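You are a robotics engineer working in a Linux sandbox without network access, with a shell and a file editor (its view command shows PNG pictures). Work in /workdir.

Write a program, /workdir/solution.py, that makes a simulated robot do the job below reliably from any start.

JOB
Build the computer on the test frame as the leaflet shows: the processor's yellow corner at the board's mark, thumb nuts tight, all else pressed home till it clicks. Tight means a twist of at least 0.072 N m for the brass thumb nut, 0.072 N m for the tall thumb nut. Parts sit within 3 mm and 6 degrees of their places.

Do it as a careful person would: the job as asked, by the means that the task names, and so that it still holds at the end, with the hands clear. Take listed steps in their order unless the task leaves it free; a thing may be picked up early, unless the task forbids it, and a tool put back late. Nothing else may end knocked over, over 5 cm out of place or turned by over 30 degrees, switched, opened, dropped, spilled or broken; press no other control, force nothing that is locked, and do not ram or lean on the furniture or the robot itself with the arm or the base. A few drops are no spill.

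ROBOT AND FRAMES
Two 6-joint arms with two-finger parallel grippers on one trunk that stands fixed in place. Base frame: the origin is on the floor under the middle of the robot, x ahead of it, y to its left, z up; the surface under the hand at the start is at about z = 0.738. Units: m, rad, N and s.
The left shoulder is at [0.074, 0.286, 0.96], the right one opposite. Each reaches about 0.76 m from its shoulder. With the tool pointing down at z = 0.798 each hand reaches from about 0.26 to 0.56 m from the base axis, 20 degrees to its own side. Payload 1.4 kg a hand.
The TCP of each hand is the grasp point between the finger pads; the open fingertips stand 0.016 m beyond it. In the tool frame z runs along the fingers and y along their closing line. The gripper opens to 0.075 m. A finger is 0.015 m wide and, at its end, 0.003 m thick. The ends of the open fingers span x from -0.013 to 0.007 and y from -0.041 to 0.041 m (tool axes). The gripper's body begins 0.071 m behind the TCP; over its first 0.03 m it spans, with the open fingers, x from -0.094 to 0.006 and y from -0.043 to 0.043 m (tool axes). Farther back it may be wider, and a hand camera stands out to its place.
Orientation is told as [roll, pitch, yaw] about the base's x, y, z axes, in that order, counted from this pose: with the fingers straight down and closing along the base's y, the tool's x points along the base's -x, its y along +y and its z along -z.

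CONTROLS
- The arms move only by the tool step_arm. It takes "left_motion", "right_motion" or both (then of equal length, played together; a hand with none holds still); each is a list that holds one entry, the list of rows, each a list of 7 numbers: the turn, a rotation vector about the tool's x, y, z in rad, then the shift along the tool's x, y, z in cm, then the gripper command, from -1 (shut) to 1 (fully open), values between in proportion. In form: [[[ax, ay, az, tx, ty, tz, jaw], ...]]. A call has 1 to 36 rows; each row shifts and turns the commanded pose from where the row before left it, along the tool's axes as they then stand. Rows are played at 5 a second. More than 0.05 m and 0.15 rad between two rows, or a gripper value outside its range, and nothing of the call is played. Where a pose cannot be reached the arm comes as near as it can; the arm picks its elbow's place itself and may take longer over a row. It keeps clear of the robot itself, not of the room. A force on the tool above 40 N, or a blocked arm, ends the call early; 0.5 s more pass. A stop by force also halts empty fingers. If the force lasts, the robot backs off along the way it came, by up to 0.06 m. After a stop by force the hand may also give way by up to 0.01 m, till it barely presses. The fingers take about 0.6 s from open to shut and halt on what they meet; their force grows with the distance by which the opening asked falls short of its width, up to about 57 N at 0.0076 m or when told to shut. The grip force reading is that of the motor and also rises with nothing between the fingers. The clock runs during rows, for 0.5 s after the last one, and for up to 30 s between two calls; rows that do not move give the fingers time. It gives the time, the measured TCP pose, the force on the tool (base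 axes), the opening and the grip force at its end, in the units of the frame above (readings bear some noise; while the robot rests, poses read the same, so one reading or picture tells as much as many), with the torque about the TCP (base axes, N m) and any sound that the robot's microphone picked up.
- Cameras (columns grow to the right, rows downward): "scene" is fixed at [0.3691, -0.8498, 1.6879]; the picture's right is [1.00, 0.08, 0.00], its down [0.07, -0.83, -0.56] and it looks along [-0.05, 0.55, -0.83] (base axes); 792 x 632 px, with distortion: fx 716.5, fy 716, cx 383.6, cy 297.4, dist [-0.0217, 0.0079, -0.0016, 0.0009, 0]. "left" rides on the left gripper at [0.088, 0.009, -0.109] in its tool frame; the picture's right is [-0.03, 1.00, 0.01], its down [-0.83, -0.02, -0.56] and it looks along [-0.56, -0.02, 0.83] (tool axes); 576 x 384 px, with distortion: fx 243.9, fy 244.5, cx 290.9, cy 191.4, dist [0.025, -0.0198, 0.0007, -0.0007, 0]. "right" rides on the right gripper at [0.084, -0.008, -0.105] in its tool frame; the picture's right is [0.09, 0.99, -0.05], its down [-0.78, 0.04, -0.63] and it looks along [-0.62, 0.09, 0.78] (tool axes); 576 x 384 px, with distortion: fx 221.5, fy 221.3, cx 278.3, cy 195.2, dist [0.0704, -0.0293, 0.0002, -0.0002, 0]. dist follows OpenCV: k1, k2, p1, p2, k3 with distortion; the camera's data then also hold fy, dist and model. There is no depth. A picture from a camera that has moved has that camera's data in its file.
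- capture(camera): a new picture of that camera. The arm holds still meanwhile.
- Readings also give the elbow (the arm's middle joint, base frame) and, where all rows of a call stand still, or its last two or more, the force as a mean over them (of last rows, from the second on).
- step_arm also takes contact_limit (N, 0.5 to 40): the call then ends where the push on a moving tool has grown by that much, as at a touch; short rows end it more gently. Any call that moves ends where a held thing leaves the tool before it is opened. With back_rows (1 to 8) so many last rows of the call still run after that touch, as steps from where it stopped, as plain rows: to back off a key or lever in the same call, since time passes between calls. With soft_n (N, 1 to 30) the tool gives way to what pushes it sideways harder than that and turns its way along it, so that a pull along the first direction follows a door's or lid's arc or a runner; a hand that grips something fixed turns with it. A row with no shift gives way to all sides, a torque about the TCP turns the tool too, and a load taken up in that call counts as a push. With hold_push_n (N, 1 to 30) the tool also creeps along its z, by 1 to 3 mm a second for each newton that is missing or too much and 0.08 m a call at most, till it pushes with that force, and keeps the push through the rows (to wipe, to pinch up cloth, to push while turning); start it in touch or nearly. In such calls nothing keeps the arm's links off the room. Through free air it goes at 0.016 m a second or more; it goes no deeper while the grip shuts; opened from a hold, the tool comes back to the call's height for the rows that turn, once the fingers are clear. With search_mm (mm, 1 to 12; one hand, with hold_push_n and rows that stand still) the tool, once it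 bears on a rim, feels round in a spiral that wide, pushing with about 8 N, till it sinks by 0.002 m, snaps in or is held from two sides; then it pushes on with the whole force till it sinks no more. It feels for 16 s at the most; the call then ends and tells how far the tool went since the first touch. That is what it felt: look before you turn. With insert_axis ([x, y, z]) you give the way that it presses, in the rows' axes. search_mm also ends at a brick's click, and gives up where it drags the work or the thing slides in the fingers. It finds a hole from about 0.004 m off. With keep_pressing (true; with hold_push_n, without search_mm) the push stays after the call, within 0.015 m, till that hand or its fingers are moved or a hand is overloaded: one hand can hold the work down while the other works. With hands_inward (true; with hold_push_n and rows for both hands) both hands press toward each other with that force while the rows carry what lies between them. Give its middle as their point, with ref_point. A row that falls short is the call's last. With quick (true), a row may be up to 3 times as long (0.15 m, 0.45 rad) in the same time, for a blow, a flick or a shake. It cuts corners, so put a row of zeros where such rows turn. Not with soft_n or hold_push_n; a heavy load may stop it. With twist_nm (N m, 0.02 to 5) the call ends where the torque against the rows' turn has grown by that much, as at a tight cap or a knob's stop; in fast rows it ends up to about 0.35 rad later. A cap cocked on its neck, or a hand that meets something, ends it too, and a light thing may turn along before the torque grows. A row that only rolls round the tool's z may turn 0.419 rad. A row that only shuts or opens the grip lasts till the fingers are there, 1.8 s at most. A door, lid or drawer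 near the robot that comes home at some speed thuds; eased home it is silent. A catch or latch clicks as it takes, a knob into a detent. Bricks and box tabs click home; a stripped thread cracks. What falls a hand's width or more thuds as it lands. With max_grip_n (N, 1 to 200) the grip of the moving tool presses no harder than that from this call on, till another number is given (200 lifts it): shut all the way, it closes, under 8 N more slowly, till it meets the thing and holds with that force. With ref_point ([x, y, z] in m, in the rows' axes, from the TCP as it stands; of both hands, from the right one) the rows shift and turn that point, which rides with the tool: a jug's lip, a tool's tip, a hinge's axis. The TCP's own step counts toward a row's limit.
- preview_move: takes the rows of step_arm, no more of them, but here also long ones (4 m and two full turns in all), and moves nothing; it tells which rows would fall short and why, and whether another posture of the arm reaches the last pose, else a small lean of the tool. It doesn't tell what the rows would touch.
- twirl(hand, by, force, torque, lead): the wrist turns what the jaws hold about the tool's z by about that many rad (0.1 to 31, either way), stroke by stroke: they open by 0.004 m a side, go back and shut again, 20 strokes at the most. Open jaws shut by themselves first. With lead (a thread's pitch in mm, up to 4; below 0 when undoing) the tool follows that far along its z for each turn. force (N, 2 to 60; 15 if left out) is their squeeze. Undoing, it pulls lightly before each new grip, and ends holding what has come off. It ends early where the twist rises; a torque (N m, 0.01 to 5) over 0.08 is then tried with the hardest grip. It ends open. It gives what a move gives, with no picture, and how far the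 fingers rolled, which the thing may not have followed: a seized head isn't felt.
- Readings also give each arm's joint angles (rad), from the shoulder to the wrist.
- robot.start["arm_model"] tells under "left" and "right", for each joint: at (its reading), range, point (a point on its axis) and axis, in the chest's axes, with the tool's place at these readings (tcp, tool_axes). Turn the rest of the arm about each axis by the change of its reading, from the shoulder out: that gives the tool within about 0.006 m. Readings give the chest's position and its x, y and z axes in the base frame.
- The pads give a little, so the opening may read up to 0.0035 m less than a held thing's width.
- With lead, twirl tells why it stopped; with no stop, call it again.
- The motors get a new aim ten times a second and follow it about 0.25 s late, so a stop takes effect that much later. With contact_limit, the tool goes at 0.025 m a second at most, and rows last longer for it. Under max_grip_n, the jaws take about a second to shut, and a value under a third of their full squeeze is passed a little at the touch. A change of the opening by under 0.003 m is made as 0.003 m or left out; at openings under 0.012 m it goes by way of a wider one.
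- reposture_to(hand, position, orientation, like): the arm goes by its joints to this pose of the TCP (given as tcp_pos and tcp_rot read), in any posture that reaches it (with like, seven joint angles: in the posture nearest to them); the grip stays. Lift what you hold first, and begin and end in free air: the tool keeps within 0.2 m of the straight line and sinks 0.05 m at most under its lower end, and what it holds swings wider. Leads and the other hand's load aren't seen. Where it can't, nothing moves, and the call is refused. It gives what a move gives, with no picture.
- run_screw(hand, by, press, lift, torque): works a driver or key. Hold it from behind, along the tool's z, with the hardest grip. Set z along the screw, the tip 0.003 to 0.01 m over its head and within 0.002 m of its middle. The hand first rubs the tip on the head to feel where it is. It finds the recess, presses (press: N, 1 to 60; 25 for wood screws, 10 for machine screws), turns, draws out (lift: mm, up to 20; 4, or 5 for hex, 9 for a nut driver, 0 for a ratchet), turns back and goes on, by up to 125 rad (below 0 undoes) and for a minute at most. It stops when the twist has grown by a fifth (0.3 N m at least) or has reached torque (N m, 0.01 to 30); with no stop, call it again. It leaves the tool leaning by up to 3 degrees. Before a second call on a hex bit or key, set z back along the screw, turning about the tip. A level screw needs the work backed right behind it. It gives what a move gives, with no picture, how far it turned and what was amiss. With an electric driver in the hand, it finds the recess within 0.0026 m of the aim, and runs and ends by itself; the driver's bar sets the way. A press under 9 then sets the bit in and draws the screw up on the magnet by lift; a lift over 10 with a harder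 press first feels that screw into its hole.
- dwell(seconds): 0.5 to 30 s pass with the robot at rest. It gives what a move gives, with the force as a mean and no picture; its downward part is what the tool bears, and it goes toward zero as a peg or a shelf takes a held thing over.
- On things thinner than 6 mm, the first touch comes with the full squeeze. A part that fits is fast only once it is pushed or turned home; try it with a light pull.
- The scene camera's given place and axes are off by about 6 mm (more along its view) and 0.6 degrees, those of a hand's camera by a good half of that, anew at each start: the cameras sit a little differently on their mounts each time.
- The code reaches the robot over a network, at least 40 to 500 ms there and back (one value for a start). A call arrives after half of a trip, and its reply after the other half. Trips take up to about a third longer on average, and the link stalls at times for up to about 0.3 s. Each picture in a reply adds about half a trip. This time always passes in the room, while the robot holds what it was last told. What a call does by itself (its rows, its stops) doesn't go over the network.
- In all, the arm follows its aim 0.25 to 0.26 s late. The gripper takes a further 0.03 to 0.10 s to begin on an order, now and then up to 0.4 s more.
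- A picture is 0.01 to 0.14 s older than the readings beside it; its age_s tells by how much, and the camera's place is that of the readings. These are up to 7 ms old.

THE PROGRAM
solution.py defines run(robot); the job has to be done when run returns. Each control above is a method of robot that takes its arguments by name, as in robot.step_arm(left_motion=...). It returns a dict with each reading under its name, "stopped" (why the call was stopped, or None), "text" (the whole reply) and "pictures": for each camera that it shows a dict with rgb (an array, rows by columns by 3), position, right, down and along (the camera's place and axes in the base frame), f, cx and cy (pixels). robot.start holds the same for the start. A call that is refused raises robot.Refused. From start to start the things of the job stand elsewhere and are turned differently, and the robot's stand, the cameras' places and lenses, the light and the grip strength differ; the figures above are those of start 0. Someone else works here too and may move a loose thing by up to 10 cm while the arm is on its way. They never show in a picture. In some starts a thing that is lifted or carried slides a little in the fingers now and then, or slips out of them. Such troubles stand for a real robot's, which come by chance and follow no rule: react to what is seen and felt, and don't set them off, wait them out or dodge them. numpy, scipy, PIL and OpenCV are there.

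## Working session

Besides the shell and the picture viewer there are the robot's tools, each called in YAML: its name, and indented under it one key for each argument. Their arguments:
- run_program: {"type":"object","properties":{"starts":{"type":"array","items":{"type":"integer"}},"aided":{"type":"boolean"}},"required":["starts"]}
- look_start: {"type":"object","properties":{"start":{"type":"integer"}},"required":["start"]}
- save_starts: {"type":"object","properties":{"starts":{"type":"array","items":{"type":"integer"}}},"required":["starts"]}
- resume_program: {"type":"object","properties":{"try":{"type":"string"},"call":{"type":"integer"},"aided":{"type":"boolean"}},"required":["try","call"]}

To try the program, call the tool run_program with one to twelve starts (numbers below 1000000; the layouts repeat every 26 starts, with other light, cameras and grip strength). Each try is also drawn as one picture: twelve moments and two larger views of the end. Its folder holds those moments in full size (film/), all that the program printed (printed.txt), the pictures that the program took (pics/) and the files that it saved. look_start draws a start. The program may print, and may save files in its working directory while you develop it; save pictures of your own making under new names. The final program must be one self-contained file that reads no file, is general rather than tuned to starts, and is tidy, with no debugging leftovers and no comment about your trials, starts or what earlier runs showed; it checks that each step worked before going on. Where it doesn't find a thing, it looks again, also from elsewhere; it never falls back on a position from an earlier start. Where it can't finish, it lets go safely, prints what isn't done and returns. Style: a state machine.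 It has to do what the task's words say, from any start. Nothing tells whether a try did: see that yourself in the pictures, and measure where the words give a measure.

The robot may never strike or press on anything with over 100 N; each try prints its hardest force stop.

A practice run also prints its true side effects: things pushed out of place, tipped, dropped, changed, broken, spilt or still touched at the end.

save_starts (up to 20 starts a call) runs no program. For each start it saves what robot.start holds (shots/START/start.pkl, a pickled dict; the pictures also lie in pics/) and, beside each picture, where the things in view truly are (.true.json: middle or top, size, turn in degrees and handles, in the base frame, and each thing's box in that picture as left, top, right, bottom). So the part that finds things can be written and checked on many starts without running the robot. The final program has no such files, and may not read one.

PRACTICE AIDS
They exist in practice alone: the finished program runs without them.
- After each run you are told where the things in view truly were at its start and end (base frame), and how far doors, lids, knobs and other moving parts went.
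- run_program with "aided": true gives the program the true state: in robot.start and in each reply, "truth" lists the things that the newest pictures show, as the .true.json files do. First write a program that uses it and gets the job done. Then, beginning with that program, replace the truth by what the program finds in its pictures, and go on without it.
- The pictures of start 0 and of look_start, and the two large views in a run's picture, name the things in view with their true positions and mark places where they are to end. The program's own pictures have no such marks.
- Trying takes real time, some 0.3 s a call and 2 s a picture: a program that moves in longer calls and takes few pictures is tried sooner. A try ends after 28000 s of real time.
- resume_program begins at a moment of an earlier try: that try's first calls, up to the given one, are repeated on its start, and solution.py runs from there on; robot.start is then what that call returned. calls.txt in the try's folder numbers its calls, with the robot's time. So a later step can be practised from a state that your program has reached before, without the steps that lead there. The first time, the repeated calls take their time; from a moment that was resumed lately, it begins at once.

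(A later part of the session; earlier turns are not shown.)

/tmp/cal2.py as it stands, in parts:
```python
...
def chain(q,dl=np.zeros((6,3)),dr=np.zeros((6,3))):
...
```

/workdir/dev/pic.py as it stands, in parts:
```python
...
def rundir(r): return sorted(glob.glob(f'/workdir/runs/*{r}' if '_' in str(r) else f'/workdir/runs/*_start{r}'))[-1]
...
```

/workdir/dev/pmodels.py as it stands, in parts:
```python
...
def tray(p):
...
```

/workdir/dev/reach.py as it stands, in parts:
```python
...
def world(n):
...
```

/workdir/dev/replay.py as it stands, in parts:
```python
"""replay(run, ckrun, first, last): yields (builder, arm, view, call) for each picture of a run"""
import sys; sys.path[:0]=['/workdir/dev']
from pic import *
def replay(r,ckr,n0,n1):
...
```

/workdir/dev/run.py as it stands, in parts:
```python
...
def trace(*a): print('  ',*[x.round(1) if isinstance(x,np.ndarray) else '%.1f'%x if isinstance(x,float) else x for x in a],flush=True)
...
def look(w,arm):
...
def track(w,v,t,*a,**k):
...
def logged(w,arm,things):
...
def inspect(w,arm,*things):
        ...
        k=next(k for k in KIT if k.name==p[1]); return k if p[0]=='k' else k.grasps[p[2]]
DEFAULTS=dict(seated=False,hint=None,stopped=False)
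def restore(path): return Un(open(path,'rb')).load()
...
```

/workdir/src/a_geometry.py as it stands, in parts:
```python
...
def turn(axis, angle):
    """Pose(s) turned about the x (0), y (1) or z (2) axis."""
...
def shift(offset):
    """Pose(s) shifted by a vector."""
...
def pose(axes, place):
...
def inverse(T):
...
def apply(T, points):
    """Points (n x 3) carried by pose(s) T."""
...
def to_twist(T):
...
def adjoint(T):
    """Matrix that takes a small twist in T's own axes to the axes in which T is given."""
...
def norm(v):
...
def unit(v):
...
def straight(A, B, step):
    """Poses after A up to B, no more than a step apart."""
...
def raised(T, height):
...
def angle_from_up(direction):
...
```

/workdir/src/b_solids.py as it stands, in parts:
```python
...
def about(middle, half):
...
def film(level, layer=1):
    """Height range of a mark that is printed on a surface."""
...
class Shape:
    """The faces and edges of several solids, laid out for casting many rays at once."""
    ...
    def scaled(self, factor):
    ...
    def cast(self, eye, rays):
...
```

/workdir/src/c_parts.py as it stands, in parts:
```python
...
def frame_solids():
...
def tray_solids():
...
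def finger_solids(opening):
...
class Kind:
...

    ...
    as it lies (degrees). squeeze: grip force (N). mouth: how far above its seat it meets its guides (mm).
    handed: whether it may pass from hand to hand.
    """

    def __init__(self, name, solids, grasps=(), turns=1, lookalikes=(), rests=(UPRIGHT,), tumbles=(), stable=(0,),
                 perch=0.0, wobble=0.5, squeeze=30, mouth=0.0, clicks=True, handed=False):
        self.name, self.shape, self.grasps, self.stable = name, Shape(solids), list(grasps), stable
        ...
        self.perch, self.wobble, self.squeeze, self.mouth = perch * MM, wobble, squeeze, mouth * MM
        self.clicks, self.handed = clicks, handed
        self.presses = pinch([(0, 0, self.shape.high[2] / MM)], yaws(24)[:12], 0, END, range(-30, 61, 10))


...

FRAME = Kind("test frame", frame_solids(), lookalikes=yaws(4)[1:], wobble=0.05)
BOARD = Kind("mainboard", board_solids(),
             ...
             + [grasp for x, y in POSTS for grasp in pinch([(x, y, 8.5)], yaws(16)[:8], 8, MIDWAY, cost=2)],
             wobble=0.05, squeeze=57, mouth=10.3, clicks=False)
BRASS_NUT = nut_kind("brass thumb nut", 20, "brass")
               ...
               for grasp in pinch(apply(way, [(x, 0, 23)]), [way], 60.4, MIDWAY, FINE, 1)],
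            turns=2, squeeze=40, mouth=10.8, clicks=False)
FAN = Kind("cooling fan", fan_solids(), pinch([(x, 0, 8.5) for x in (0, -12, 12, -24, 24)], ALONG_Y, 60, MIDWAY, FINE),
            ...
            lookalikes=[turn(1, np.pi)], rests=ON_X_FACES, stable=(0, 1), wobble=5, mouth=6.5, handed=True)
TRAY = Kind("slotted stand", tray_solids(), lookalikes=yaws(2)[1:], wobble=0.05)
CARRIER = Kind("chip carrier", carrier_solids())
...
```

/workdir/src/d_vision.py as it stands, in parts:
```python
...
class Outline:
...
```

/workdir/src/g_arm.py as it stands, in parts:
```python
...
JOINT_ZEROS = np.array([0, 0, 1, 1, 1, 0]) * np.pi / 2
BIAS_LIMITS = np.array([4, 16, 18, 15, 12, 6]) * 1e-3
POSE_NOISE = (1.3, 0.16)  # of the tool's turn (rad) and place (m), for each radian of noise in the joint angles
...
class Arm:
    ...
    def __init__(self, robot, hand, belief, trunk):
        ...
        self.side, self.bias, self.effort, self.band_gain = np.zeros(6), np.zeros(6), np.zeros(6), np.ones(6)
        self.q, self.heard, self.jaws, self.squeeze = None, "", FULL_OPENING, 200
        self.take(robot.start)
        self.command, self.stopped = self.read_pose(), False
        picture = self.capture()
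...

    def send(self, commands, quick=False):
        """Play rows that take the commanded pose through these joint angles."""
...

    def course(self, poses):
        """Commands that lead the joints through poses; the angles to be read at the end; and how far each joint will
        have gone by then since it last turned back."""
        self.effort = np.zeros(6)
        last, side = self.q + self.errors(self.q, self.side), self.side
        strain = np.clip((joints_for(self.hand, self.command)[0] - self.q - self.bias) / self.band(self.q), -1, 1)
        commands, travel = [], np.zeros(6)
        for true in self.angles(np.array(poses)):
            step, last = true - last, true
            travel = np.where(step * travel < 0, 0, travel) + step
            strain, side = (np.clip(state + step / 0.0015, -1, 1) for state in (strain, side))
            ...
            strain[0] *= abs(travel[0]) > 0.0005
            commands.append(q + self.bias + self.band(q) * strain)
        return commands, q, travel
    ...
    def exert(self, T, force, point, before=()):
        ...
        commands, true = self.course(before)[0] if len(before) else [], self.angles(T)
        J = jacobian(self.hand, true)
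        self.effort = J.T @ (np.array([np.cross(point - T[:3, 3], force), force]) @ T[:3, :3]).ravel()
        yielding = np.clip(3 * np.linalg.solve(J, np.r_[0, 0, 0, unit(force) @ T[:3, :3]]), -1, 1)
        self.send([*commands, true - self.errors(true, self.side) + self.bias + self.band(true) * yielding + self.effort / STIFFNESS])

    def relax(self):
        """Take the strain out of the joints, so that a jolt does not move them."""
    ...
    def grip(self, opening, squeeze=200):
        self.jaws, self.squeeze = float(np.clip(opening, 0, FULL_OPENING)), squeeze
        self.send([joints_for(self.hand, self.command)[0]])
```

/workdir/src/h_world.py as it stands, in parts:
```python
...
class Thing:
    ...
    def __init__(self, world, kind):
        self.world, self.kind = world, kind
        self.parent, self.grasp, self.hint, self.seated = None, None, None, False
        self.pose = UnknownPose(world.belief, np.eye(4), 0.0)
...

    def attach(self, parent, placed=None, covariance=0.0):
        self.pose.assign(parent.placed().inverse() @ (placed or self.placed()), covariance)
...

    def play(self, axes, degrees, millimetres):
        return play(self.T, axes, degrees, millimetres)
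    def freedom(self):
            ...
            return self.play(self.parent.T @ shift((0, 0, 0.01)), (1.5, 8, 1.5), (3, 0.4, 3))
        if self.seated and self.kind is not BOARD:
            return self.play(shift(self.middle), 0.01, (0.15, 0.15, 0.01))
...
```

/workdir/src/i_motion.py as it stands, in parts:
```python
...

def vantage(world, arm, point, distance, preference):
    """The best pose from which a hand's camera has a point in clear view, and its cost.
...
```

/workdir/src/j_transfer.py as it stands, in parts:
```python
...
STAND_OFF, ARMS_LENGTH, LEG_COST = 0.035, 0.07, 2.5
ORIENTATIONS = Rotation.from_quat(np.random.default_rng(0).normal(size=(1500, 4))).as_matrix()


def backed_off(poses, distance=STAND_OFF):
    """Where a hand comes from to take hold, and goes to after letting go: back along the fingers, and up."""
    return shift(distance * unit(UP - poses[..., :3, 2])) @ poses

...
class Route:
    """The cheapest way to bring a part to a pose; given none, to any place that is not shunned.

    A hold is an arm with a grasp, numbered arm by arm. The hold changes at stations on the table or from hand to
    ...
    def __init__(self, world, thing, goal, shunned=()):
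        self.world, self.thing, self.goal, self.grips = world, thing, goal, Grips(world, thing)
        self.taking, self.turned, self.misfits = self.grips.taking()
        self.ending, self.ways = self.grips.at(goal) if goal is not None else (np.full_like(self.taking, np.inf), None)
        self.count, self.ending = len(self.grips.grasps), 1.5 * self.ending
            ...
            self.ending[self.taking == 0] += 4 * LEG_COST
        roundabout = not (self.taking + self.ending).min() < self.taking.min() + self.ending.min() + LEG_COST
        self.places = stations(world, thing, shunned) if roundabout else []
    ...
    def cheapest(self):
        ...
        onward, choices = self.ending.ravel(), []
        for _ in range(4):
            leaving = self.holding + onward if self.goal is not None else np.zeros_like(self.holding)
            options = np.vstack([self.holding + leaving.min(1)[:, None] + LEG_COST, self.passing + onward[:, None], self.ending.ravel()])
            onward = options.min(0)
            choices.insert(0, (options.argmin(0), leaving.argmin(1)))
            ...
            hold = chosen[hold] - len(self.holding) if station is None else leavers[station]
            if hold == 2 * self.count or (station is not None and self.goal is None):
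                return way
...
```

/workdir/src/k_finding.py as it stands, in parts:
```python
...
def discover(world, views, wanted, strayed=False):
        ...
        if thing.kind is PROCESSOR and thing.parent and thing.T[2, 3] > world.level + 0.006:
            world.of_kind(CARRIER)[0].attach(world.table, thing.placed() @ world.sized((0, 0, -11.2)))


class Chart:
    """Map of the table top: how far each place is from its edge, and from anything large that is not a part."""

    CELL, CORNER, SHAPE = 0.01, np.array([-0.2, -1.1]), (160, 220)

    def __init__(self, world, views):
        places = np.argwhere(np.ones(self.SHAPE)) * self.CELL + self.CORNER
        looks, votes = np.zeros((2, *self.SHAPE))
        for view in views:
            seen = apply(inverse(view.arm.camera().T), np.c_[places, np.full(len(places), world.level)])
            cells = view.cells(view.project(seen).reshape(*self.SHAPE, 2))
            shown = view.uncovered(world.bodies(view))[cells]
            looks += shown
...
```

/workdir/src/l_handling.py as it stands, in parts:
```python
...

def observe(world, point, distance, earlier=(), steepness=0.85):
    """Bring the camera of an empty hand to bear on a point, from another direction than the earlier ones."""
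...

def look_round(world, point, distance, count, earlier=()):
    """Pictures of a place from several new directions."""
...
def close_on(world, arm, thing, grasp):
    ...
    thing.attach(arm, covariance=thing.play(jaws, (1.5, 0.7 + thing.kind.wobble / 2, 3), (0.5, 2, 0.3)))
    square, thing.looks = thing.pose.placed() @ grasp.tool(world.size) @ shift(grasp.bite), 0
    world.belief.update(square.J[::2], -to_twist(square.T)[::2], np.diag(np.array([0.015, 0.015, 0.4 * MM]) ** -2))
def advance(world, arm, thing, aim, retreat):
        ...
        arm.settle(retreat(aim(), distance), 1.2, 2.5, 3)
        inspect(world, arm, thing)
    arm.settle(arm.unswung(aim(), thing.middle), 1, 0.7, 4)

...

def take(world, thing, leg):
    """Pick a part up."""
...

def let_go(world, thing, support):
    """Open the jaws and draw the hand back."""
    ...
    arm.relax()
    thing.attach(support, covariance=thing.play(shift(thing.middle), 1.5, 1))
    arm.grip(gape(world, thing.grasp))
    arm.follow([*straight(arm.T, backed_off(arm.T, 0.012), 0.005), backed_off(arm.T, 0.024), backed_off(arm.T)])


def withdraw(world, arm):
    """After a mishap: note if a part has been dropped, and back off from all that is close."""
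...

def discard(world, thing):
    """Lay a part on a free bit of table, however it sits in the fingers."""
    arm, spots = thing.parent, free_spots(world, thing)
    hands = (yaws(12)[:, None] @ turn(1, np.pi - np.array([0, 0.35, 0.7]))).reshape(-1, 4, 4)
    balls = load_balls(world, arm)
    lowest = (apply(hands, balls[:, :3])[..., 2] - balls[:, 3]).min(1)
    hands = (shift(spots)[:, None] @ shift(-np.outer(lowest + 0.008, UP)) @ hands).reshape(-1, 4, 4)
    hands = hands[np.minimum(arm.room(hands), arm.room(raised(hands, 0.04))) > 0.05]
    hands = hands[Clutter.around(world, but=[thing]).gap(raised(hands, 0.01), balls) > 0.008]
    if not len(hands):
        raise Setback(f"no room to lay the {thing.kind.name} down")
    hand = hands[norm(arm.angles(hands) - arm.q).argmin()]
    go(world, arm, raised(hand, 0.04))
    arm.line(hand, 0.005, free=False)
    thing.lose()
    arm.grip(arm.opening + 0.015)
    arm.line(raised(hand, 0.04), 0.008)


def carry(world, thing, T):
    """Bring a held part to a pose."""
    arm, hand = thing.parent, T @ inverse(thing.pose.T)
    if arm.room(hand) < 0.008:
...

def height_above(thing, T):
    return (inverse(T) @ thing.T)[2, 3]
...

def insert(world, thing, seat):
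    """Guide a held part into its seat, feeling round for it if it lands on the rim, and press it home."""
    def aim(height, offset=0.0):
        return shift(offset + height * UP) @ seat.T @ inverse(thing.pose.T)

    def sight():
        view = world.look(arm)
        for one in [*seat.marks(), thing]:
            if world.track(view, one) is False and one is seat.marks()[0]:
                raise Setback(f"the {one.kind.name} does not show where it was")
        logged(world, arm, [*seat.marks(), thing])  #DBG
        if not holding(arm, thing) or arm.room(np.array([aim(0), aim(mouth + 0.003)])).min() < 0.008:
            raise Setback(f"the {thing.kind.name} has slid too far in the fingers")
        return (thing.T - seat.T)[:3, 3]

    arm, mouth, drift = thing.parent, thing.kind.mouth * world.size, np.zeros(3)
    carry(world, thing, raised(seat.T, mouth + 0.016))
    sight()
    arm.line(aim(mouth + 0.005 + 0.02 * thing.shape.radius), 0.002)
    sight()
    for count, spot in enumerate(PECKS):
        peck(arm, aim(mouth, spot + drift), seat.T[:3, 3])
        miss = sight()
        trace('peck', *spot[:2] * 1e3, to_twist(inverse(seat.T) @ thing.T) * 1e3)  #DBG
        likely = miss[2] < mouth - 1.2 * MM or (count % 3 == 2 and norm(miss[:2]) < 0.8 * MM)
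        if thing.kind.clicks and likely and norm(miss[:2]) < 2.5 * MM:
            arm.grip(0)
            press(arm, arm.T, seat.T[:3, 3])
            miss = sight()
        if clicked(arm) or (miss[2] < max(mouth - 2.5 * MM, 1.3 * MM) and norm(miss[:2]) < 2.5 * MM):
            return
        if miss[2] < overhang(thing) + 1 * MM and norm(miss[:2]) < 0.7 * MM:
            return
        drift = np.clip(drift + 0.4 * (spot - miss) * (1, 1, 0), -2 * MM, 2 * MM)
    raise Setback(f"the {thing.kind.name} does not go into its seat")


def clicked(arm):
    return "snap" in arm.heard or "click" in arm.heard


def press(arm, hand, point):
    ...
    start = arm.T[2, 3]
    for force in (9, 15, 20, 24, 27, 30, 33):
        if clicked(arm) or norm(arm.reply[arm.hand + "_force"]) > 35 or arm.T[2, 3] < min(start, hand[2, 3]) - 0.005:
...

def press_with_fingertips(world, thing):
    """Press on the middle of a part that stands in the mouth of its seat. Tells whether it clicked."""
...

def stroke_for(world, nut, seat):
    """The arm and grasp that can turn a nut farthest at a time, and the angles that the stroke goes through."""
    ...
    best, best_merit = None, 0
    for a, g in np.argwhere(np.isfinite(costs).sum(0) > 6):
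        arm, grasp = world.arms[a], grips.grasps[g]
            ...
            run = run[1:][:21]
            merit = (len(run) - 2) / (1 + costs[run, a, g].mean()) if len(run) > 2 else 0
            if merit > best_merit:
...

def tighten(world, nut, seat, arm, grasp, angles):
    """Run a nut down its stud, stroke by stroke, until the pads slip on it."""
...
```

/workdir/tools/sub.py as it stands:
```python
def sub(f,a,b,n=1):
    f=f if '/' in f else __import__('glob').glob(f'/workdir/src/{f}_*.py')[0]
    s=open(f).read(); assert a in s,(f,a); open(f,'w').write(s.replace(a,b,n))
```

```bash
cd /workdir && cp -r src /tmp/src_045 && python - <<'E'
import sys; sys.path[:0]=['tools']
from sub import sub
import re,glob
def cut(f,a,b,new):
    f=glob.glob(f'/workdir/src/{f}_*.py')[0]; s=open(f).read(); i=s.index(a); j=s.index(b,i) if b else len(s); open(f,'w').write(s[:i]+new+s[j:])
# ---- parts
sub('c','''    handed: whether it may pass from hand to hand.''','''    handed: whether it is thin and may pass from hand to hand. weight: in N, where it makes an arm sag.''')
sub('c','clicks=True, handed=False):','clicks=True, handed=False, weight=0.0):')
sub('c','''        self.clicks, self.handed = clicks, handed
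        self.presses = pinch([(0, 0, self.shape.high[2] / MM)], yaws(24)[:12], 0, END, range(-30, 61, 10))
''','''        self.clicks, self.handed, self.weight = clicks, handed, weight
        self.presses = pinch([(0, 0, self.shape.high[2] / MM)], yaws(24)[:12], 0, END, range(-30, 61, 10), 3 * handed)
        self.presses += [grasp for grasp in self.grasps if handed and norm(grasp.point[:2]) < 0.01]
''')
sub('c','wobble=0.05, squeeze=57, mouth=10.3, clicks=False)','wobble=0.05, squeeze=57, mouth=10.3, clicks=False, weight=2.6)')
sub('c','mouth=10.8, clicks=False)','mouth=10.8, clicks=False, weight=1.0)')
sub('c','FRAME = Kind("test frame", frame_solids(), lookalikes=yaws(4)[1:], wobble=0.05)','FRAME = Kind("test frame", frame_solids(), lookalikes=yaws(4)[1:], wobble=0.05)')
sub('c','TRAY = Kind("slotted stand", tray_solids(), lookalikes=yaws(2)[1:], wobble=0.05)','''TRAY = Kind("slotted stand", tray_solids(), pinch([(-34, -31.3, 6.8)], ALONG_X, 50, VERY_TIP, FINE)
            + pinch([(-34, -31.3, 6.8)], ALONG_Y, 8, VERY_TIP, cost=0.5) + pinch([(42.5, -31.3, 8)], ALONG_X, 17, VERY_TIP, FINE, 1),
            lookalikes=yaws(2)[1:], wobble=0.05, squeeze=40)''')
# ---- arm
sub('g','BIAS_LIMITS = np.array([4, 16, 18, 15, 12, 6]) * 1e-3','BIAS_LIMITS = np.array([4, 16, 18, 20, 15, 8]) * 1e-3\nLONGEST_LEAD = 0.45  # rad by which a command may lead a joint before the robot takes it for blocked')
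sub('g','''        self.q, self.heard, self.jaws, self.squeeze = None, "", FULL_OPENING, 200
''','''        self.q, self.heard, self.jaws, self.squeeze = None, "", FULL_OPENING, 200
        self.weight, self.load_middle = 0.0, np.zeros(3)
''')
sub('g','''    def send(self, commands''','''    def efforts(self, T, force=0 * UP, point=0.0):
        """Joint torques with which the tool at T bears its load, and pushes with a force at a point."""
        moment = np.cross(point - T[:3, 3], force) + np.cross(T[:3, :3] @ self.load_middle, self.weight * UP)
        return jacobian(self.hand, self.angles(T)).T @ (np.array([moment, force + self.weight * UP]) @ T[:3, :3]).ravel()

    def strength(self, T, point):
        """How hard the tool at T can push down at a point."""
        lead, q = (self.efforts(T, -UP, point) - self.efforts(T)) / STIFFNESS, self.angles(T) - self.offsets.value
        room = np.clip(np.where(lead > 0, HIGHEST - q, q - LOWEST) - 0.02, 0, LONGEST_LEAD)
        return (room / np.maximum(abs(lead), 1e-6)).min()

    def lead(self):
        return joints_for(self.hand, self.command)[0] - self.q

    def send(self, commands''')
sub('g','''        self.effort = np.zeros(6)
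        last, side = self.q + self.errors(self.q, self.side), self.side
        strain = np.clip((joints_for(self.hand, self.command)[0] - self.q - self.bias) / self.band(self.q), -1, 1)
        commands, travel = [], np.zeros(6)
        for true in self.angles(np.array(poses)):
            step, last = true - last, true
''','''        self.effort = self.efforts(self.T, force)
        last, side = self.q + self.errors(self.q, self.side), self.side
        strain = np.clip((self.lead() - self.bias - self.effort / STIFFNESS) / self.band(self.q), -1, 1)
        commands, travel = [], np.zeros(6)
        for T, true in zip(poses, self.angles(np.array(poses))):
            step, last, self.effort = true - last, true, self.efforts(T, force)
''')
sub('g','''commands.append(q + self.bias + self.band(q) * strain)''','''commands.append(q + self.bias + self.band(q) * strain + self.effort / STIFFNESS)''')
sub('g','def course(self, poses):','def course(self, poses, force=0 * UP):')
sub('g','''    def efforts(self, T, force=0 * UP, point=0.0):
        """Joint torques with which the tool at T bears its load, and pushes with a force at a point."""
        moment = np.cross(point - T[:3, 3], force) +''','''    def efforts(self, T, force=0 * UP, lever=0 * UP):
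        """Joint torques with which the tool at T bears its load, and pushes with a force at the end of a lever."""
        moment = np.cross(lever, force) +''')
sub('g','self.efforts(T, -UP, point) -','self.efforts(T, -UP, point - T[:3, 3]) -')
sub('g','''        J = jacobian(self.hand, true)
        self.effort = J.T @ (np.array([np.cross(point - T[:3, 3], force), force]) @ T[:3, :3]).ravel()
        yielding = np.clip(3 * np.linalg.solve(J, np.r_''','''        self.effort = self.efforts(T, force, point - T[:3, 3])
        yielding = np.clip(3 * np.linalg.solve(jacobian(self.hand, true), np.r_''')
sub('g','''    def relax(self):''','''    def haul(self, T, force):
        """Go straight to T, pushing with a force all the way."""
        self.send(self.course(straight(self.T, T, 0.005), force)[0])

    def relax(self):''')
sub('g','''        self.send([joints_for(self.hand, self.command)[0]])''','''        self.weight *= not opening
        self.send([self.q + self.lead()])''')
# ---- world
sub('h','self.parent, self.grasp, self.hint, self.seated = None, None, None, False','self.parent, self.grasp, self.hint, self.home, self.seated = None, None, None, None, False')
cut('h','    def attach(self','    def play(self','''    def chain(self):
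        """The things that carry this one, the lowest first, and then this one."""
        return [*(self.parent.chain() if isinstance(self.parent, Thing) else ()), self]

    def riders(self):
        return [thing for thing in self.world.things if thing.parent is self]

    def attach(self, parent, placed=None, covariance=0.0, seated=False):
        self.pose.assign(parent.placed().inverse() @ (placed or self.placed()), covariance)
        self.parent, self.seated = parent, seated

    def lose(self):
        """Forget the pose, but for a hint of where to look."""
        for rider in self.riders() if self.kind is TRAY else ():
            rider.lose()
        self.hint, self.parent = self.T, None

    def relabel(self, turned):
        """Give the part other axes of its own, without moving it."""
        self.pose.assign(self.pose.placed() @ turned, 0.0)
        for rider in self.riders():
            rider.pose.assign(self.world.belief.certain(inverse(turned)) @ rider.pose.placed(), 0.0)

''')
sub('h','if self.seated and self.kind is not BOARD:','if self.seated:')
# ---- motion
cut('i','def vantage(',None,'''def hidden(world, thing, eyes):
    """For each of some places, the share of a thing's corners that other things or the hand that holds it hide."""
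    bodies = [(one.shape, one.T) for one in world.known([thing]) if norm(one.middle - thing.middle) < 0.1 + one.shape.radius]
    if isinstance(thing.parent, Arm):
        bodies.append((Shape(finger_solids(thing.parent.opening) + palm_solids(thing.parent.opening)), thing.parent.T))
    corners = apply(raised(thing.T, 0.002), np.array(list(itertools.product(*zip(thing.shape.low, thing.shape.high)))))
    return np.array([np.mean(np.max([shape.cast(apply(inverse(T), eye[None])[0], (corners - eye) @ T[:3, :3])[0]
                                     for shape, T in bodies], 0, initial=0) > 1.02) for eye in eyes])


def vantage(world, arm, point, distance, preference, thing=None):
    """The cost of the best pose from which a hand's camera has a point, or a thing there, in view; and that pose.

    preference gives the cost of each direction of view."""
    leans = turn(1, -np.arange(-30, 61, 15) * DEG)[:, None] @ turn(0, np.array([0, -0.4, 0.4]))
    hands = (yaws(24)[:, None] @ leans.reshape(-1, 4, 4) @ DOWN).reshape(-1, 4, 4)
    cameras = hands @ arm.mount.T
    directions = cameras[:, :3, :3] @ unit(np.array([0, -0.33, 1]))
    stretches = np.array([1, 1.2, 1.45, 1.75, 2.1])[:, None]
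    poses = shift(point - cameras[:, :3, 3] - distance * stretches[..., None] * directions) @ hands
    way = abs(arm.angles(poses) - arm.q) @ np.array([0.3, 0.1, 0.1, 0.1, 0.3, 0.1])
    costs = np.where(arm.room(poses) > 0.1, preference(directions) + 2 * (stretches - 1) + way, np.inf).ravel()
    poses, order = poses.reshape(-1, 4, 4), np.argsort(costs)[:np.isfinite(costs).sum()]
    clutter, balls = Clutter.around(world, arm if thing and thing.parent is world.other(arm) else None), load_balls(world, arm)
    clear = (k for batch in np.array_split(order, len(order) // 50 + 1) for k in batch[clutter.gap(poses[batch], balls) > 0.022])
    clear = list(itertools.islice(clear, 150 if thing else 1))
    if not clear:
        return np.inf, None
    costs = costs[clear] + (4 * hidden(world, thing, (poses[clear] @ arm.mount.T)[:, :3, 3]) if thing else 0)
    return costs.min(), poses[clear[costs.argmin()]]
''')
# ---- transfer
sub('j','''    """The cheapest way to bring a part to a pose; given none, to any place that is not shunned.
''','''    """The cheapest way to bring a part to a pose. Where circles are shunned, it first goes to a station outside them.
''')
sub('j','self.world, self.thing, self.goal, self.grips = world, thing, goal, Grips(world, thing)','self.world, self.thing, self.shunned, self.grips = world, thing, shunned, Grips(world, thing)')
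sub('j','self.grips.at(goal) if goal is not None else (np.full_like(self.taking, np.inf), None)','self.grips.at(goal)')
sub('j','roundabout = not (self.taking + self.ending).min()','roundabout = shunned or not (self.taking + self.ending).min()')
sub('j','''        for _ in range(4):
            leaving = self.holding + onward if self.goal is not None else np.zeros_like(self.holding)
            options = np.vstack([self.holding + leaving.min(1)[:, None] + LEG_COST, self.passing + onward[:, None], self.ending.ravel()])
''','''        for legs_before in (3, 2, 1, 0):
            leaving = self.holding + onward
            options = self.holding + leaving.min(1)[:, None] + LEG_COST
            if legs_before or not self.shunned:
                options = np.vstack([options, self.passing + onward[:, None], self.ending.ravel()])
''')
sub('j','if hold == 2 * self.count or (station is not None and self.goal is None):','if hold == 2 * self.count:')
open(glob.glob('src/j_*')[0],'a').write('''

def astray(thing, T):
    """How far pose(s) of a thing are from where it first stood, as a share of what may remain at the end."""
    moved = to_twist(inverse(thing.home) @ T)
    return np.maximum(norm(moved[..., :3]) / (30 * DEG), norm(moved[..., 3:]) / 0.05)


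def clear_slides(world, thing, poses):
    """Whether a thing, with all that it carries, can slide to each of some poses; and the clutter that stays behind."""
    load = [one for one in world.known() if thing in one.chain()]
    clutter, chart = Clutter.around(world, but=load), world.chart
    widest = max(load, key=lambda one: one.shape.radius)
    points = apply(inverse(thing.T) @ widest.T, part_balls(widest.shape)[:, :3])
    balls, beside = np.c_[points, np.zeros(len(points))], Clutter(-np.inf, clutter.groups, chart)
    least = min(0.012, beside.gap(thing.T, balls) - 0.001)
    inside = chart.to_edge[chart.cells(poses[:, :3, 3])] >= min(widest.shape.radius, chart.to_edge[chart.cells(thing.T[:3, 3])])
    return np.array([ok and beside.gap(straight(thing.T, T, 0.02), balls).min() > least for ok, T in zip(inside, poses)]), clutter


def sliding(world, thing, riders=(), leeway=0.75):
    """The leg that slides a thing to where parts that ride on it, each given with its pose, are best within reach.
    None if it stands well enough."""
    thing.home = thing.T if thing.home is None else thing.home
    poses = np.array([thing.T, *thing.home @ SLIDES])
    far = astray(thing, poses)
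    costs = np.where(far < leeway, far + 1.5 * (far > 0.75), np.inf)
    for rider, T in riders:
        grips, some = Grips(world, rider), np.isfinite(costs)
        hands = (poses[some] @ inverse(thing.T) @ T)[:, None] @ rider.kind.turns[::len(rider.kind.turns) // 12 or 1]
        costs[some] += 2 * grips.by_reach(hands.reshape(-1, 1, 4, 4) @ grips.tools).reshape(some.sum(), -1).min(1)
    order = np.argsort(costs)[:min((costs < costs[0] - 1).sum(), 250)]
    if not len(order):
        return None
    grips, (clear, clutter) = Grips(world, thing), clear_slides(world, thing, poses[order])
    taking, hands = grips.at(thing.T)[0], poses[order, None] @ grips.tools
    totals = grips.by_clearance(hands, grips.by_reach(hands) + taking + np.where(clear, 2 * costs[order], np.inf)[:, None, None], clutter)
    if not np.isfinite(totals.min()):
        return None
    k, a, g = np.unravel_index(totals.argmin(), totals.shape)
    leg = Leg(world.arms[a], grips.grasps[g])
    leg.station = poses[order[k]]
    trace('slide', 'LR'[a], grips.grasps[g].lean / DEG, grips.grasps[g].width * 1e3, to_twist(inverse(thing.T) @ leg.station)[2:5] * (57, 1e3, 1e3), costs[0], costs[order[k]], taking[a, g])  #DBG
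    return leg
''')
sub('j','''

def backed_off(''','''
SLIDES = np.array([shift(distance * way[:3, 0]) @ turn(2, angle * DEG) for distance in (0, 0.018, 0.034, 0.06, 0.09, 0.12, 0.16)
                   for way in yaws(12 if distance else 1) for angle in (0, -10, 10, -20, 20, -35, 35, -50, 50)])


def backed_off(''')
sub('j','.as_matrix()\n\nSLIDES','.as_matrix()\nSLIDES')
# ---- finding
sub('k','''            world.of_kind(CARRIER)[0].attach(world.table, thing.placed() @ world.sized((0, 0, -11.2)))
''','''            world.of_kind(CARRIER)[0].attach(world.table, thing.placed() @ world.sized((0, 0, -11.2)))
    lodge(world, world.of_kind(TRAY)[0])


def lodge(world, tray):
    """Parts that stand on the slotted stand move with it. One in its outer slot tells which way round it is."""
    for thing in world.of_kind(MEMORY, STICK):
        if tray.found and thing.parent is world.table and angle_from_up(thing.T[:3, 2]) < 0.3:
            place = (inverse(tray.T) @ thing.T)[:3, 3]
            if (abs(place[:2]) < tray.shape.high[:2]).all():
                thing.attach(tray, covariance=spread((1.5, 0.1, 1), (2, 2, 0.1)), seated=True)
                if thing.kind is MEMORY and abs(place[1]) > 0.031:
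                    tray.relabel(tray.lookalikes[int(place[1] < 0)])
                    tray.evidence[1] = -300
''')
# ---- handling
cut('l','def observe(','def look_round','''def observe(world, point, distance, earlier=(), steepness=0.85, thing=None):
    """Bring the camera of an empty hand to bear on a point, from another direction than the earlier ones."""
    def preference(directions):
        return 4 * abs(directions[:, 2] + steepness) + sum(2 * np.exp(-norm(directions - old) ** 2 / 0.15) for old in earlier)

    options = [(*vantage(world, arm, point, distance, preference, thing), arm) for arm in world.arms if not world.held_by(arm)]
    _, T, arm = min(options, key=lambda option: option[0])
    if T is None:
        raise Setback("no place to look from")
    go(world, arm, T)
    return arm


def witnesses(world, thing):
    """Bring the other hand's camera to bear on a held part, across the view of the hand that holds it, if it can be done."""
    def preference(directions):
        return 3 * abs(directions[:, 2] + 0.5) + 4 * (directions @ own_view) ** 2

    point, other = thing.T[:3, 3], world.other(thing.parent)
    own_view = unit(point - thing.parent.camera().T[:3, 3])
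    _, T = vantage(world, other, point, 0.14 + 0.6 * thing.shape.radius, preference, thing)
    if T is None:
        return []
    try:
        travel(world, other, T)
    except Setback:
        withdraw(world, other)
        return []
    return [other]


''')
sub('l','''    square, thing.looks = thing.pose''','''    arm.weight, arm.load_middle = thing.kind.weight, apply(thing.pose.T, thing.shape.middle[None])[0]
    square, thing.looks = thing.pose''')
sub('l','''        inspect(world, arm, thing)
    arm.settle(arm.unswung(aim(), thing.middle), 1, 0.7, 4)''','''        inspect(world, arm, *thing.chain())
    arm.settle(arm.unswung(aim(), aim()[:3, 3]), 1, 0.7, 4)''')
cut('l','def take(','def let_go','''def seize(world, thing, leg):
    """Take hold of a part where it lies."""
    def aim():
        return thing.T @ leg.turned @ leg.grasp.tool(world.size) @ leg.misfit

    arm, planned = leg.arm, aim()
    arm.jaws = gape(world, leg.grasp, norm(to_twist(leg.misfit)[:3]))
    go(world, arm, backed_off(planned, 0.045))
    if inspect(world, arm, *landmarks(world, thing.middle, thing), thing) is False:
        raise Setback(f"the {thing.kind.name} is not where it was")
    level_roll(thing)
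    change = to_twist(inverse(planned) @ aim())
    if norm(change[:3]) > 0.12 or norm(change[3:]) > 0.008:
        raise Moved(f"the {thing.kind.name} lies otherwise than was thought")
    advance(world, arm, thing, aim, backed_off)
    tool = leg.grasp.tool(world.size)
    thing.relabel(leg.turned @ tool @ leg.misfit @ inverse(tool))
    close_on(world, arm, thing, leg.grasp)
    inspect(world, arm, thing)


def work_loose(world, thing, holder):
    """Rock a held part out of its slot, and see that its holder does not come up with it."""
    arm, start, steps = thing.parent, thing.T, np.arange(1, 25)
    for swing in (3, 5, 7):
        rocking = shift(np.outer(steps, 0.5 * MM * UP)) @ start @ turn(0, swing * DEG * np.sin(steps * np.pi / 3))
        arm.follow(arm.nearest(rocking @ inverse(thing.pose.T)), free=False)
        view, doubt = world.look(arm), holder.freedom() + spread(0.4, 0.7)
        stays, rises = (search(view, holder.shape, inverse(view.arm.camera().T) @ T, doubt, world.bodies(view, [holder])).quality
                        for T in (holder.T, thing.T @ inverse(start) @ holder.T))
        trace('loose', stays * 100, rises * 100, (thing.T - start)[2, 3] * 1e3)  #DBG
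        if stays >= rises:
            return
        arm.line(start @ inverse(thing.pose.T), 0.002, free=False)
    let_go(world, thing, holder)
    raise Setback(f"the {thing.kind.name} sticks in the {holder.kind.name}")


def take(world, thing, leg):
    """Pick a part up."""
    arm, holder = leg.arm, thing.parent
    seize(world, thing, leg)
    if holder in world.of_kind(TRAY):
        work_loose(world, thing, holder)
    arm.line(lifted(arm, arm.T, arm.T[2, 3] + 0.03), 0.006)
    check_hold(world, arm, thing)
    trace('held', (apply(inverse(thing.pose.T), leg.grasp.bite[None])[0] - leg.grasp.point * world.size) @ thing.T[:3, :3].T * 1e3, 'c%.0f' % thing.certainty)  #DBG


''')
sub('l','''def withdraw(''','''def slide(world, thing, leg):
    """Slide a thing along the table, with all that it carries."""
    arm = leg.arm
    seize(world, thing, leg)
    arm.weight = 0.0
    try:
        arm.haul(leg.station @ inverse(thing.pose.T), unit((leg.station - thing.T)[:3, 3]) * 2 * thing.kind.weight)
    except Setback:
        thing.attach(world.table)
        raise
    let_go(world, thing, world.table)
    thing.pose.loosen(thing.freedom())
    if not inspect(world, arm, thing):
        raise Setback(f"the {thing.kind.name} did not slide as it should")


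def withdraw(''')
sub('l','''    thing.attach(support, covariance=thing.play(shift(thing.middle), 1.5, 1))
''','''    thing.attach(support, covariance=thing.play(shift(thing.middle), 1.5, 1))
    if support is world.table and angle_from_up(thing.T[:3, 2]) < 0.2:
        lying = thing.pose.placed()
        world.belief.update(lying.J[:2], np.array([-lying.T[2, 1], lying.T[2, 0]]), np.eye(2) / (thing.kind.wobble * DEG) ** 2)
''')
cut('l','def discard(','def carry','''def discard(world, thing):
    """Lay a part on a free bit of table, as flat as may be, however it sits in the fingers."""
    arm, spots = thing.parent, free_spots(world, thing)
    hands = np.array([*turn(1, np.pi - np.array([0, 0.35, 0.7])), *thing.kind.rests @ inverse(thing.pose.T)])
    hands = (yaws(12)[:, None] @ hands).reshape(-1, 4, 4)
    balls, middles = load_balls(world, arm), apply(hands @ thing.pose.T, thing.shape.middle[None])[:, 0]
    heights = middles[:, 2] - (apply(hands, balls[:, :3])[..., 2] - balls[:, 3]).min(1)
    hands = (shift(spots)[:, None] @ shift(np.outer(heights - 0.008, UP) - middles) @ hands).reshape(-1, 4, 4)
    costs = 300 * np.tile(heights, len(spots)) + norm(arm.angles(hands) - arm.q)
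    usable = np.flatnonzero(np.minimum(arm.room(hands), arm.room(raised(hands, 0.04))) > 0.05)
    usable = usable[Clutter.around(world, but=[thing]).gap(raised(hands[usable], 0.01), balls) > 0.008]
    if not len(usable):
        raise Setback(f"no room to lay the {thing.kind.name} down")
    hand = hands[usable[costs[usable].argmin()]]
    go(world, arm, raised(hand, 0.04))
    arm.line(hand, 0.005, free=False)
    thing.lose()
    arm.grip(arm.opening + 0.015)
    arm.line(backed_off(hand, 0.05), 0.008)


''')
cut('l','PECKS = ','def height_above','''PECKS = [np.array([np.cos(2.4 * k), np.sin(2.4 * k), 0]) * 0.45 * MM * max(k - 5, 0) ** 0.5 * bool(k % 5) for k in range(28)]
TIGHT, LEAST_TURNS, MOST_TURNS = 0.11, 7, 11


class Seat:
    """Where a part belongs, on another thing."""

    def __init__(self, world, kind, base, place):
        self.world, self.kind, self.base, self.place = world, kind, world.of_kind(base)[0], place
        self.part, self.way, self.fast, self.done, self.setbacks, self.wound = None, UPRIGHT, False, False, 0, 0.0

    def placed(self):
        return self.base.placed() @ self.world.sized(self.place) @ self.way

    @property
    def T(self):
        return self.placed().T

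    def marks(self):
        """The things by which the seat is located. The first carries the others."""
        return list(dict.fromkeys(self.base.chain() + self.world.of_kind(FRAME)))


''')
cut('l','def insert(','def clicked','''def insert(world, thing, seat):
    """Guide a held part into its seat, feeling round for it if it lands on the rim, and press it home."""
    def aim(height, offset=0.0):
        return shift(offset + height * UP) @ seat.T @ inverse(thing.pose.T)

    def sight():
        for eye in eyes:
            view = world.look(eye)
            shown = [world.track(view, one) for one in [*seat.marks(), thing]][:-1]
            logged(world, eye, [*seat.marks(), thing])  #DBG
            if eye is arm and False in shown and True not in shown:
                raise Setback(f"the {seat.marks()[0].kind.name} does not show where it was")
        if not holding(arm, thing) or arm.room(np.array([aim(0), aim(mouth + 0.003)])).min() < 0.008:
            raise Setback(f"the {thing.kind.name} has slid too far in the fingers")
        return (thing.T - seat.T)[:3, 3]

    arm, mouth, drift = thing.parent, thing.kind.mouth * world.size, np.zeros(3)
    eyes, hover = [arm], mouth + 0.005 + 0.02 * thing.shape.radius
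    carry(world, thing, raised(seat.T, mouth + 0.016))
    sight()
    arm.line(aim(hover), 0.002)
    arm.settle(aim(hover), 3, 4, 3)
    sight()
    for count, spot in enumerate(PECKS):
        peck(arm, aim(mouth, spot + drift), seat.T[:3, 3])
        eyes += witnesses(world, thing) if count == 2 else []
        miss = sight()
        trace('peck', *spot[:2] * 1e3, to_twist(inverse(seat.T) @ thing.T) * 1e3)  #DBG
        likely = miss[2] < mouth - 1.2 * MM or (count % 3 == 2 and norm(miss[:2]) < 0.8 * MM)
        if thing.kind.clicks and likely and norm(miss[:2]) < 2.5 * MM and norm(thing.grasp.point[:2]) < 0.03:
            arm.grip(0)
            press(arm, arm.T, seat.T[:3, 3])
            miss = sight()
        if clicked(arm) or (miss[2] < max(mouth - 2.5 * MM, 1.3 * MM) and norm(miss[:2]) < 2.5 * MM):
            return
        if miss[2] < overhang(thing) + 1 * MM and norm(miss[:2]) < 0.7 * MM:
            return
        drift = np.clip(drift + 0.4 * (spot - miss) * (1, 1, 0), -2 * MM, 2 * MM)
    raise Setback(f"the {thing.kind.name} does not go into its seat")


''')
sub('l','    for force in (9, 15, 20, 24, 27, 30, 33):','    for force in np.unique(np.minimum((9, 15, 20, 24, 27, 30, 33), arm.strength(hand, point))):')
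cut('l','def press_with_fingertips','def stroke_for','''def press_home(world, thing):
    """Press on the middle of a part that stands in the mouth of its seat, with the fingertips or with the jaws shut on
    it. Returns the arm that did it."""
    def aim():
        return thing.T @ leg.turned @ leg.grasp.tool(world.size)

    grips, base = Grips(world, thing, thing.kind.presses), thing.parent
    costs, ways = grips.at(thing.T)
    for a, g in np.argwhere(np.isfinite(costs)):
        costs[a, g] += 0.4 * max(30 - world.arms[a].strength(thing.T @ ways[a, g] @ grips.tools[g], thing.middle), 0)
    if not np.isfinite(costs.min()):
        raise Setback(f"no fingertip reaches the top of the {thing.kind.name}")
    a, g = np.unravel_index(costs.argmin(), costs.shape)
    arm, leg = world.arms[a], Leg(world.arms[a], grips.grasps[g], ways[a, g])
    trace('presser', 'LR'[a], leg.grasp.lean / DEG, leg.grasp.width * 1e3, costs.min())  #DBG
    arm.jaws, arm.heard = 0.001, ""
    thing.failures[arm.hand, leg.grasp] += 1
    if leg.grasp.width:
        seize(world, thing, leg)
        arm.grip(0)
        press(arm, arm.T, thing.middle)
        let_go(world, thing, base)
        thing.relabel(inverse(leg.turned))
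        return arm
    go(world, arm, raised(aim(), 0.022))
    inspect(world, arm, *thing.chain())
    arm.line(raised(aim(), 0.003), 0.006)
    arm.settle(raised(aim(), 0.003), 0.7, 1.5)
    arm.line(raised(aim(), -0.002), 0.0015, free=False)
    press(arm, aim(), apply(aim(), leg.grasp.bite[None])[0])
    arm.line(raised(aim(), 0.022), 0.008)
    return arm


def sits(world, thing, seat, arm, aside, above):
    """Whether a part is seen at its seat, within so many millimetres: from where a hand is, or else from elsewhere."""
    directions = []
    for attempt in range(3):
        arm = observe(world, thing.middle, 0.16, directions, 0.65, thing) if attempt else arm
        directions.append(unit(thing.middle - arm.camera().T[:3, 3]))
        seen = inspect(world, arm, *seat.marks(), thing)
        miss = to_twist(inverse(seat.T) @ thing.T)
        trace('sits', miss * 1e3)  #DBG
        tilt = angle_from_up(thing.T[:3, 2]) if thing.kind in NUTS else norm(miss[:3])
        if seen and norm(miss[3:5]) < aside * MM and miss[5] < above * MM and tilt < aside * (0.01 + 0.4 * MM / thing.shape.radius):
            return True
    return False


''')
sub('l','merit = (len(run) - 2) / (1 + costs[run, a, g].mean()) if len(run) > 2 else 0','merit = (len(run) - 2) / (1 + costs[run, a, g].mean()) if len(run) > 4 else 0')
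sub('l','np.isfinite(costs).sum(0) > 6','np.isfinite(costs).sum(0) > 8')
cut('l','def tighten(',None,'''def twist_borne(arm, leads):
    """The twist about the upright that best explains how much more the commands lead the joints."""
    J = adjoint(pose(arm.T[:3, :3], -0.01 * arm.T[:3, 2])) @ jacobian(arm.hand, arm.q)
    likely = np.diag([0.1, 0.1, 1, 5, 5, 5]) ** 2
    return -(likely @ J @ np.linalg.solve(J.T @ likely @ J + np.diag(0.5 * arm.band(arm.q) * STIFFNESS) ** 2, leads * STIFFNESS))[2]


def tighten(world, nut, seat, arm, grasp, angles):
    """Run a nut down its stud, stroke by stroke, until the pads slip on it. Tells whether it bears enough twist."""
    def hand(angle):
        return raised(seat.T, (1.5 if arm.jaws else -0.5) * MM) @ turn(2, angle) @ grasp.tool(world.size)

    def sweep(start, end):
        arm.follow(hand(np.linspace(start, end, int(abs(end - start) / 0.23) + 2)), free=False, quick=True)

    def leads(opening):
        """Mean lead of the commands in small steps over one facet of the nut's head."""
        readings = []
        arm.grip(opening)
        for step in (9, 18, 27, 36):
            arm.follow([hand(trial - step * DEG)], free=False)
            readings.append(arm.lead())
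        arm.grip(wide)
        sweep(trial - 36 * DEG, trial)
        return np.mean(readings, 0)

    first, last, trial, twist = angles[0], angles[-1], angles.mean() + 18 * DEG, 0.0
    arm.jaws = wide = gape(world, grasp)
    go(world, arm, backed_off(hand(first)))
    inspect(world, arm, *seat.marks(), nut)
    advance(world, arm, seat.base, lambda: hand(first), backed_off)
    nut.attach(seat.base, seat.placed() @ shift(UP * MM), spread(1, (0.5, 0.5, 1.5)))
    while True:
        for _ in range(round(4.5 / (first - last))):
            arm.grip(0)
            if arm.opening < 0.006:
                raise Setback(f"the jaws missed the {nut.kind.name}")
            sweep(first, last)
            seat.wound += (first - last) / (2 * np.pi)
            arm.grip(wide)
            sweep(last, first)
        if seat.wound > LEAST_TURNS:
            sweep(first, trial)
            idle = leads(wide)
            twist = twist_borne(arm, leads(0) - idle)
            trace('twist %.1f %.3f' % (seat.wound, twist))  #DBG
            if twist > TIGHT or seat.wound > MOST_TURNS:
                break
            sweep(trial, first)
        inspect(world, arm, *seat.marks())
        arm.settle(hand(first), 1.5, 1.5, 2)
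    arm.line(backed_off(arm.T), 0.008)
    return twist > TIGHT
''')
E
cat > /tmp/cal.py <<'E'
import sys; sys.path[:0]=['/workdir/dev']
from replay import *
P=dict(hx=78,hy=49.3,t=3.5,bx=70.5,y1=39.7,y2=6.7,bw=4.5,bh=9,cx=-34,cl=25,cy=-31.3,cw=4,ch=9,px=46,pl=10,py=-31.3,pw=6,ph=12.3)
def shape(p,s):
    globals().update(p); return Shape([box(hx,hy,(0,t),'grey'),box(bx,about(y1,bw),(t,bh),'grey'),box(bx,about(y2,bw),(t,bh),'grey'),box(about(cx,cl),about(cy,cw),(t,ch),'grey'),box(about(px,pl),about(py,pw),(t,ph),'grey'),
      box(about(cx,cl-4),about(cy,.9),film(ch),'black'),box(about(px,6.3),about(py,2.5),film(ph),'black')]).scaled(s)
V=[]
for r,n0,n1 in (('045_start16',1438,1458),('033_start11',840,863),('033_start11',990,1013),('033_start16',745,769),('033_start16',812,834),('031_start16',538,561)):
    ns=sorted(int(f.split('ck')[-1][:-4]) for f in glob.glob(rundir(r)+'/ck*.pkl')); n0=max(n for n in ns if n<=n0)
    for b,arm,v,n in replay(r,r,n0,n1):
        w=b.world; tr=w.of_kind(TRAY)[0]; T=inverse(v.arm.camera().T)@tr.T
        if norm(T[:3,3])>.22: continue
        o=w.bodies(v,[tr]); f=search(v,tr.shape,T,spread((1,1,4),5),o)
        if f.quality>.5 and f.length>200: V.append((v,f.pose,o[:2],w.size))
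print(len(V)); V=V[::max(len(V)//12,1)]
def score(p): return sum((lambda f:f.outline.pull(f.pose,.8)[1].mean())(Fit(v,shape(p,s),T,spread(1,2),o,(3,))) for v,T,o,s in V)/len(V)
best=score(P); print(best)
for step in (1.5,.7,.4):
    for k in P:
        if k=='hx': continue
        for d in (step,-step):
            while True:
                q=dict(P); q[k]+=d; s=score(q)
                if s>best+3e-4: best,P=s,q
                else: break
    print('%.3f'%best,{k:round(v,1) for k,v in P.items()},flush=True)
E
sed -i "s/DEFAULTS=dict(seated=False,hint=None,stopped=False)/DEFAULTS=dict(seated=False,hint=None,stopped=False,home=None,wound=0,weight=0.,load_middle=np.zeros(3))/; /if s.done and s.part: s.part.seated=True/d" dev/run.py dev/replay.py; sed -i '/^ *for s in b.seats:$/d' dev/run.py dev/replay.py; python /tmp/cal.py
```

```text
24
0.48823537271722106
0.550 {'hx': 78, 'hy': 47.8, 't': 3.5, 'bx': 67.5, 'y1': 36.7, 'y2': 8.2, 'bw': 4.5, 'bh': 9, 'cx': -32.5, 'cl': 25, 'cy': -31.3, 'cw': 4, 'ch': 9, 'px': 47.5, 'pl': 10, 'py': -31.3, 'pw': 6, 'ph': 12.3}
0.577 {'hx': 78, 'hy': 47.8, 't': 3.5, 'bx': 68.2, 'y1': 36.7, 'y2': 8.2, 'bw': 4.5, 'bh': 9.7, 'cx': -33.2, 'cl': 25, 'cy': -31.3, 'cw': 4.7, 'ch': 9.7, 'px': 47.5, 'pl': 10, 'py': -31.3, 'pw': 6, 'ph': 12.3}
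0.581 {'hx': 78, 'hy': 48.2, 't': 3.5, 'bx': 68.6, 'y1': 36.7, 'y2': 7.8, 'bw': 4.5, 'bh': 9.7, 'cx': -33.2, 'cl': 25, 'cy': -31.3, 'cw': 4.7, 'ch': 9.7, 'px': 47.5, 'pl': 10, 'py': -31.3, 'pw': 6, 'ph': 12.3}
```

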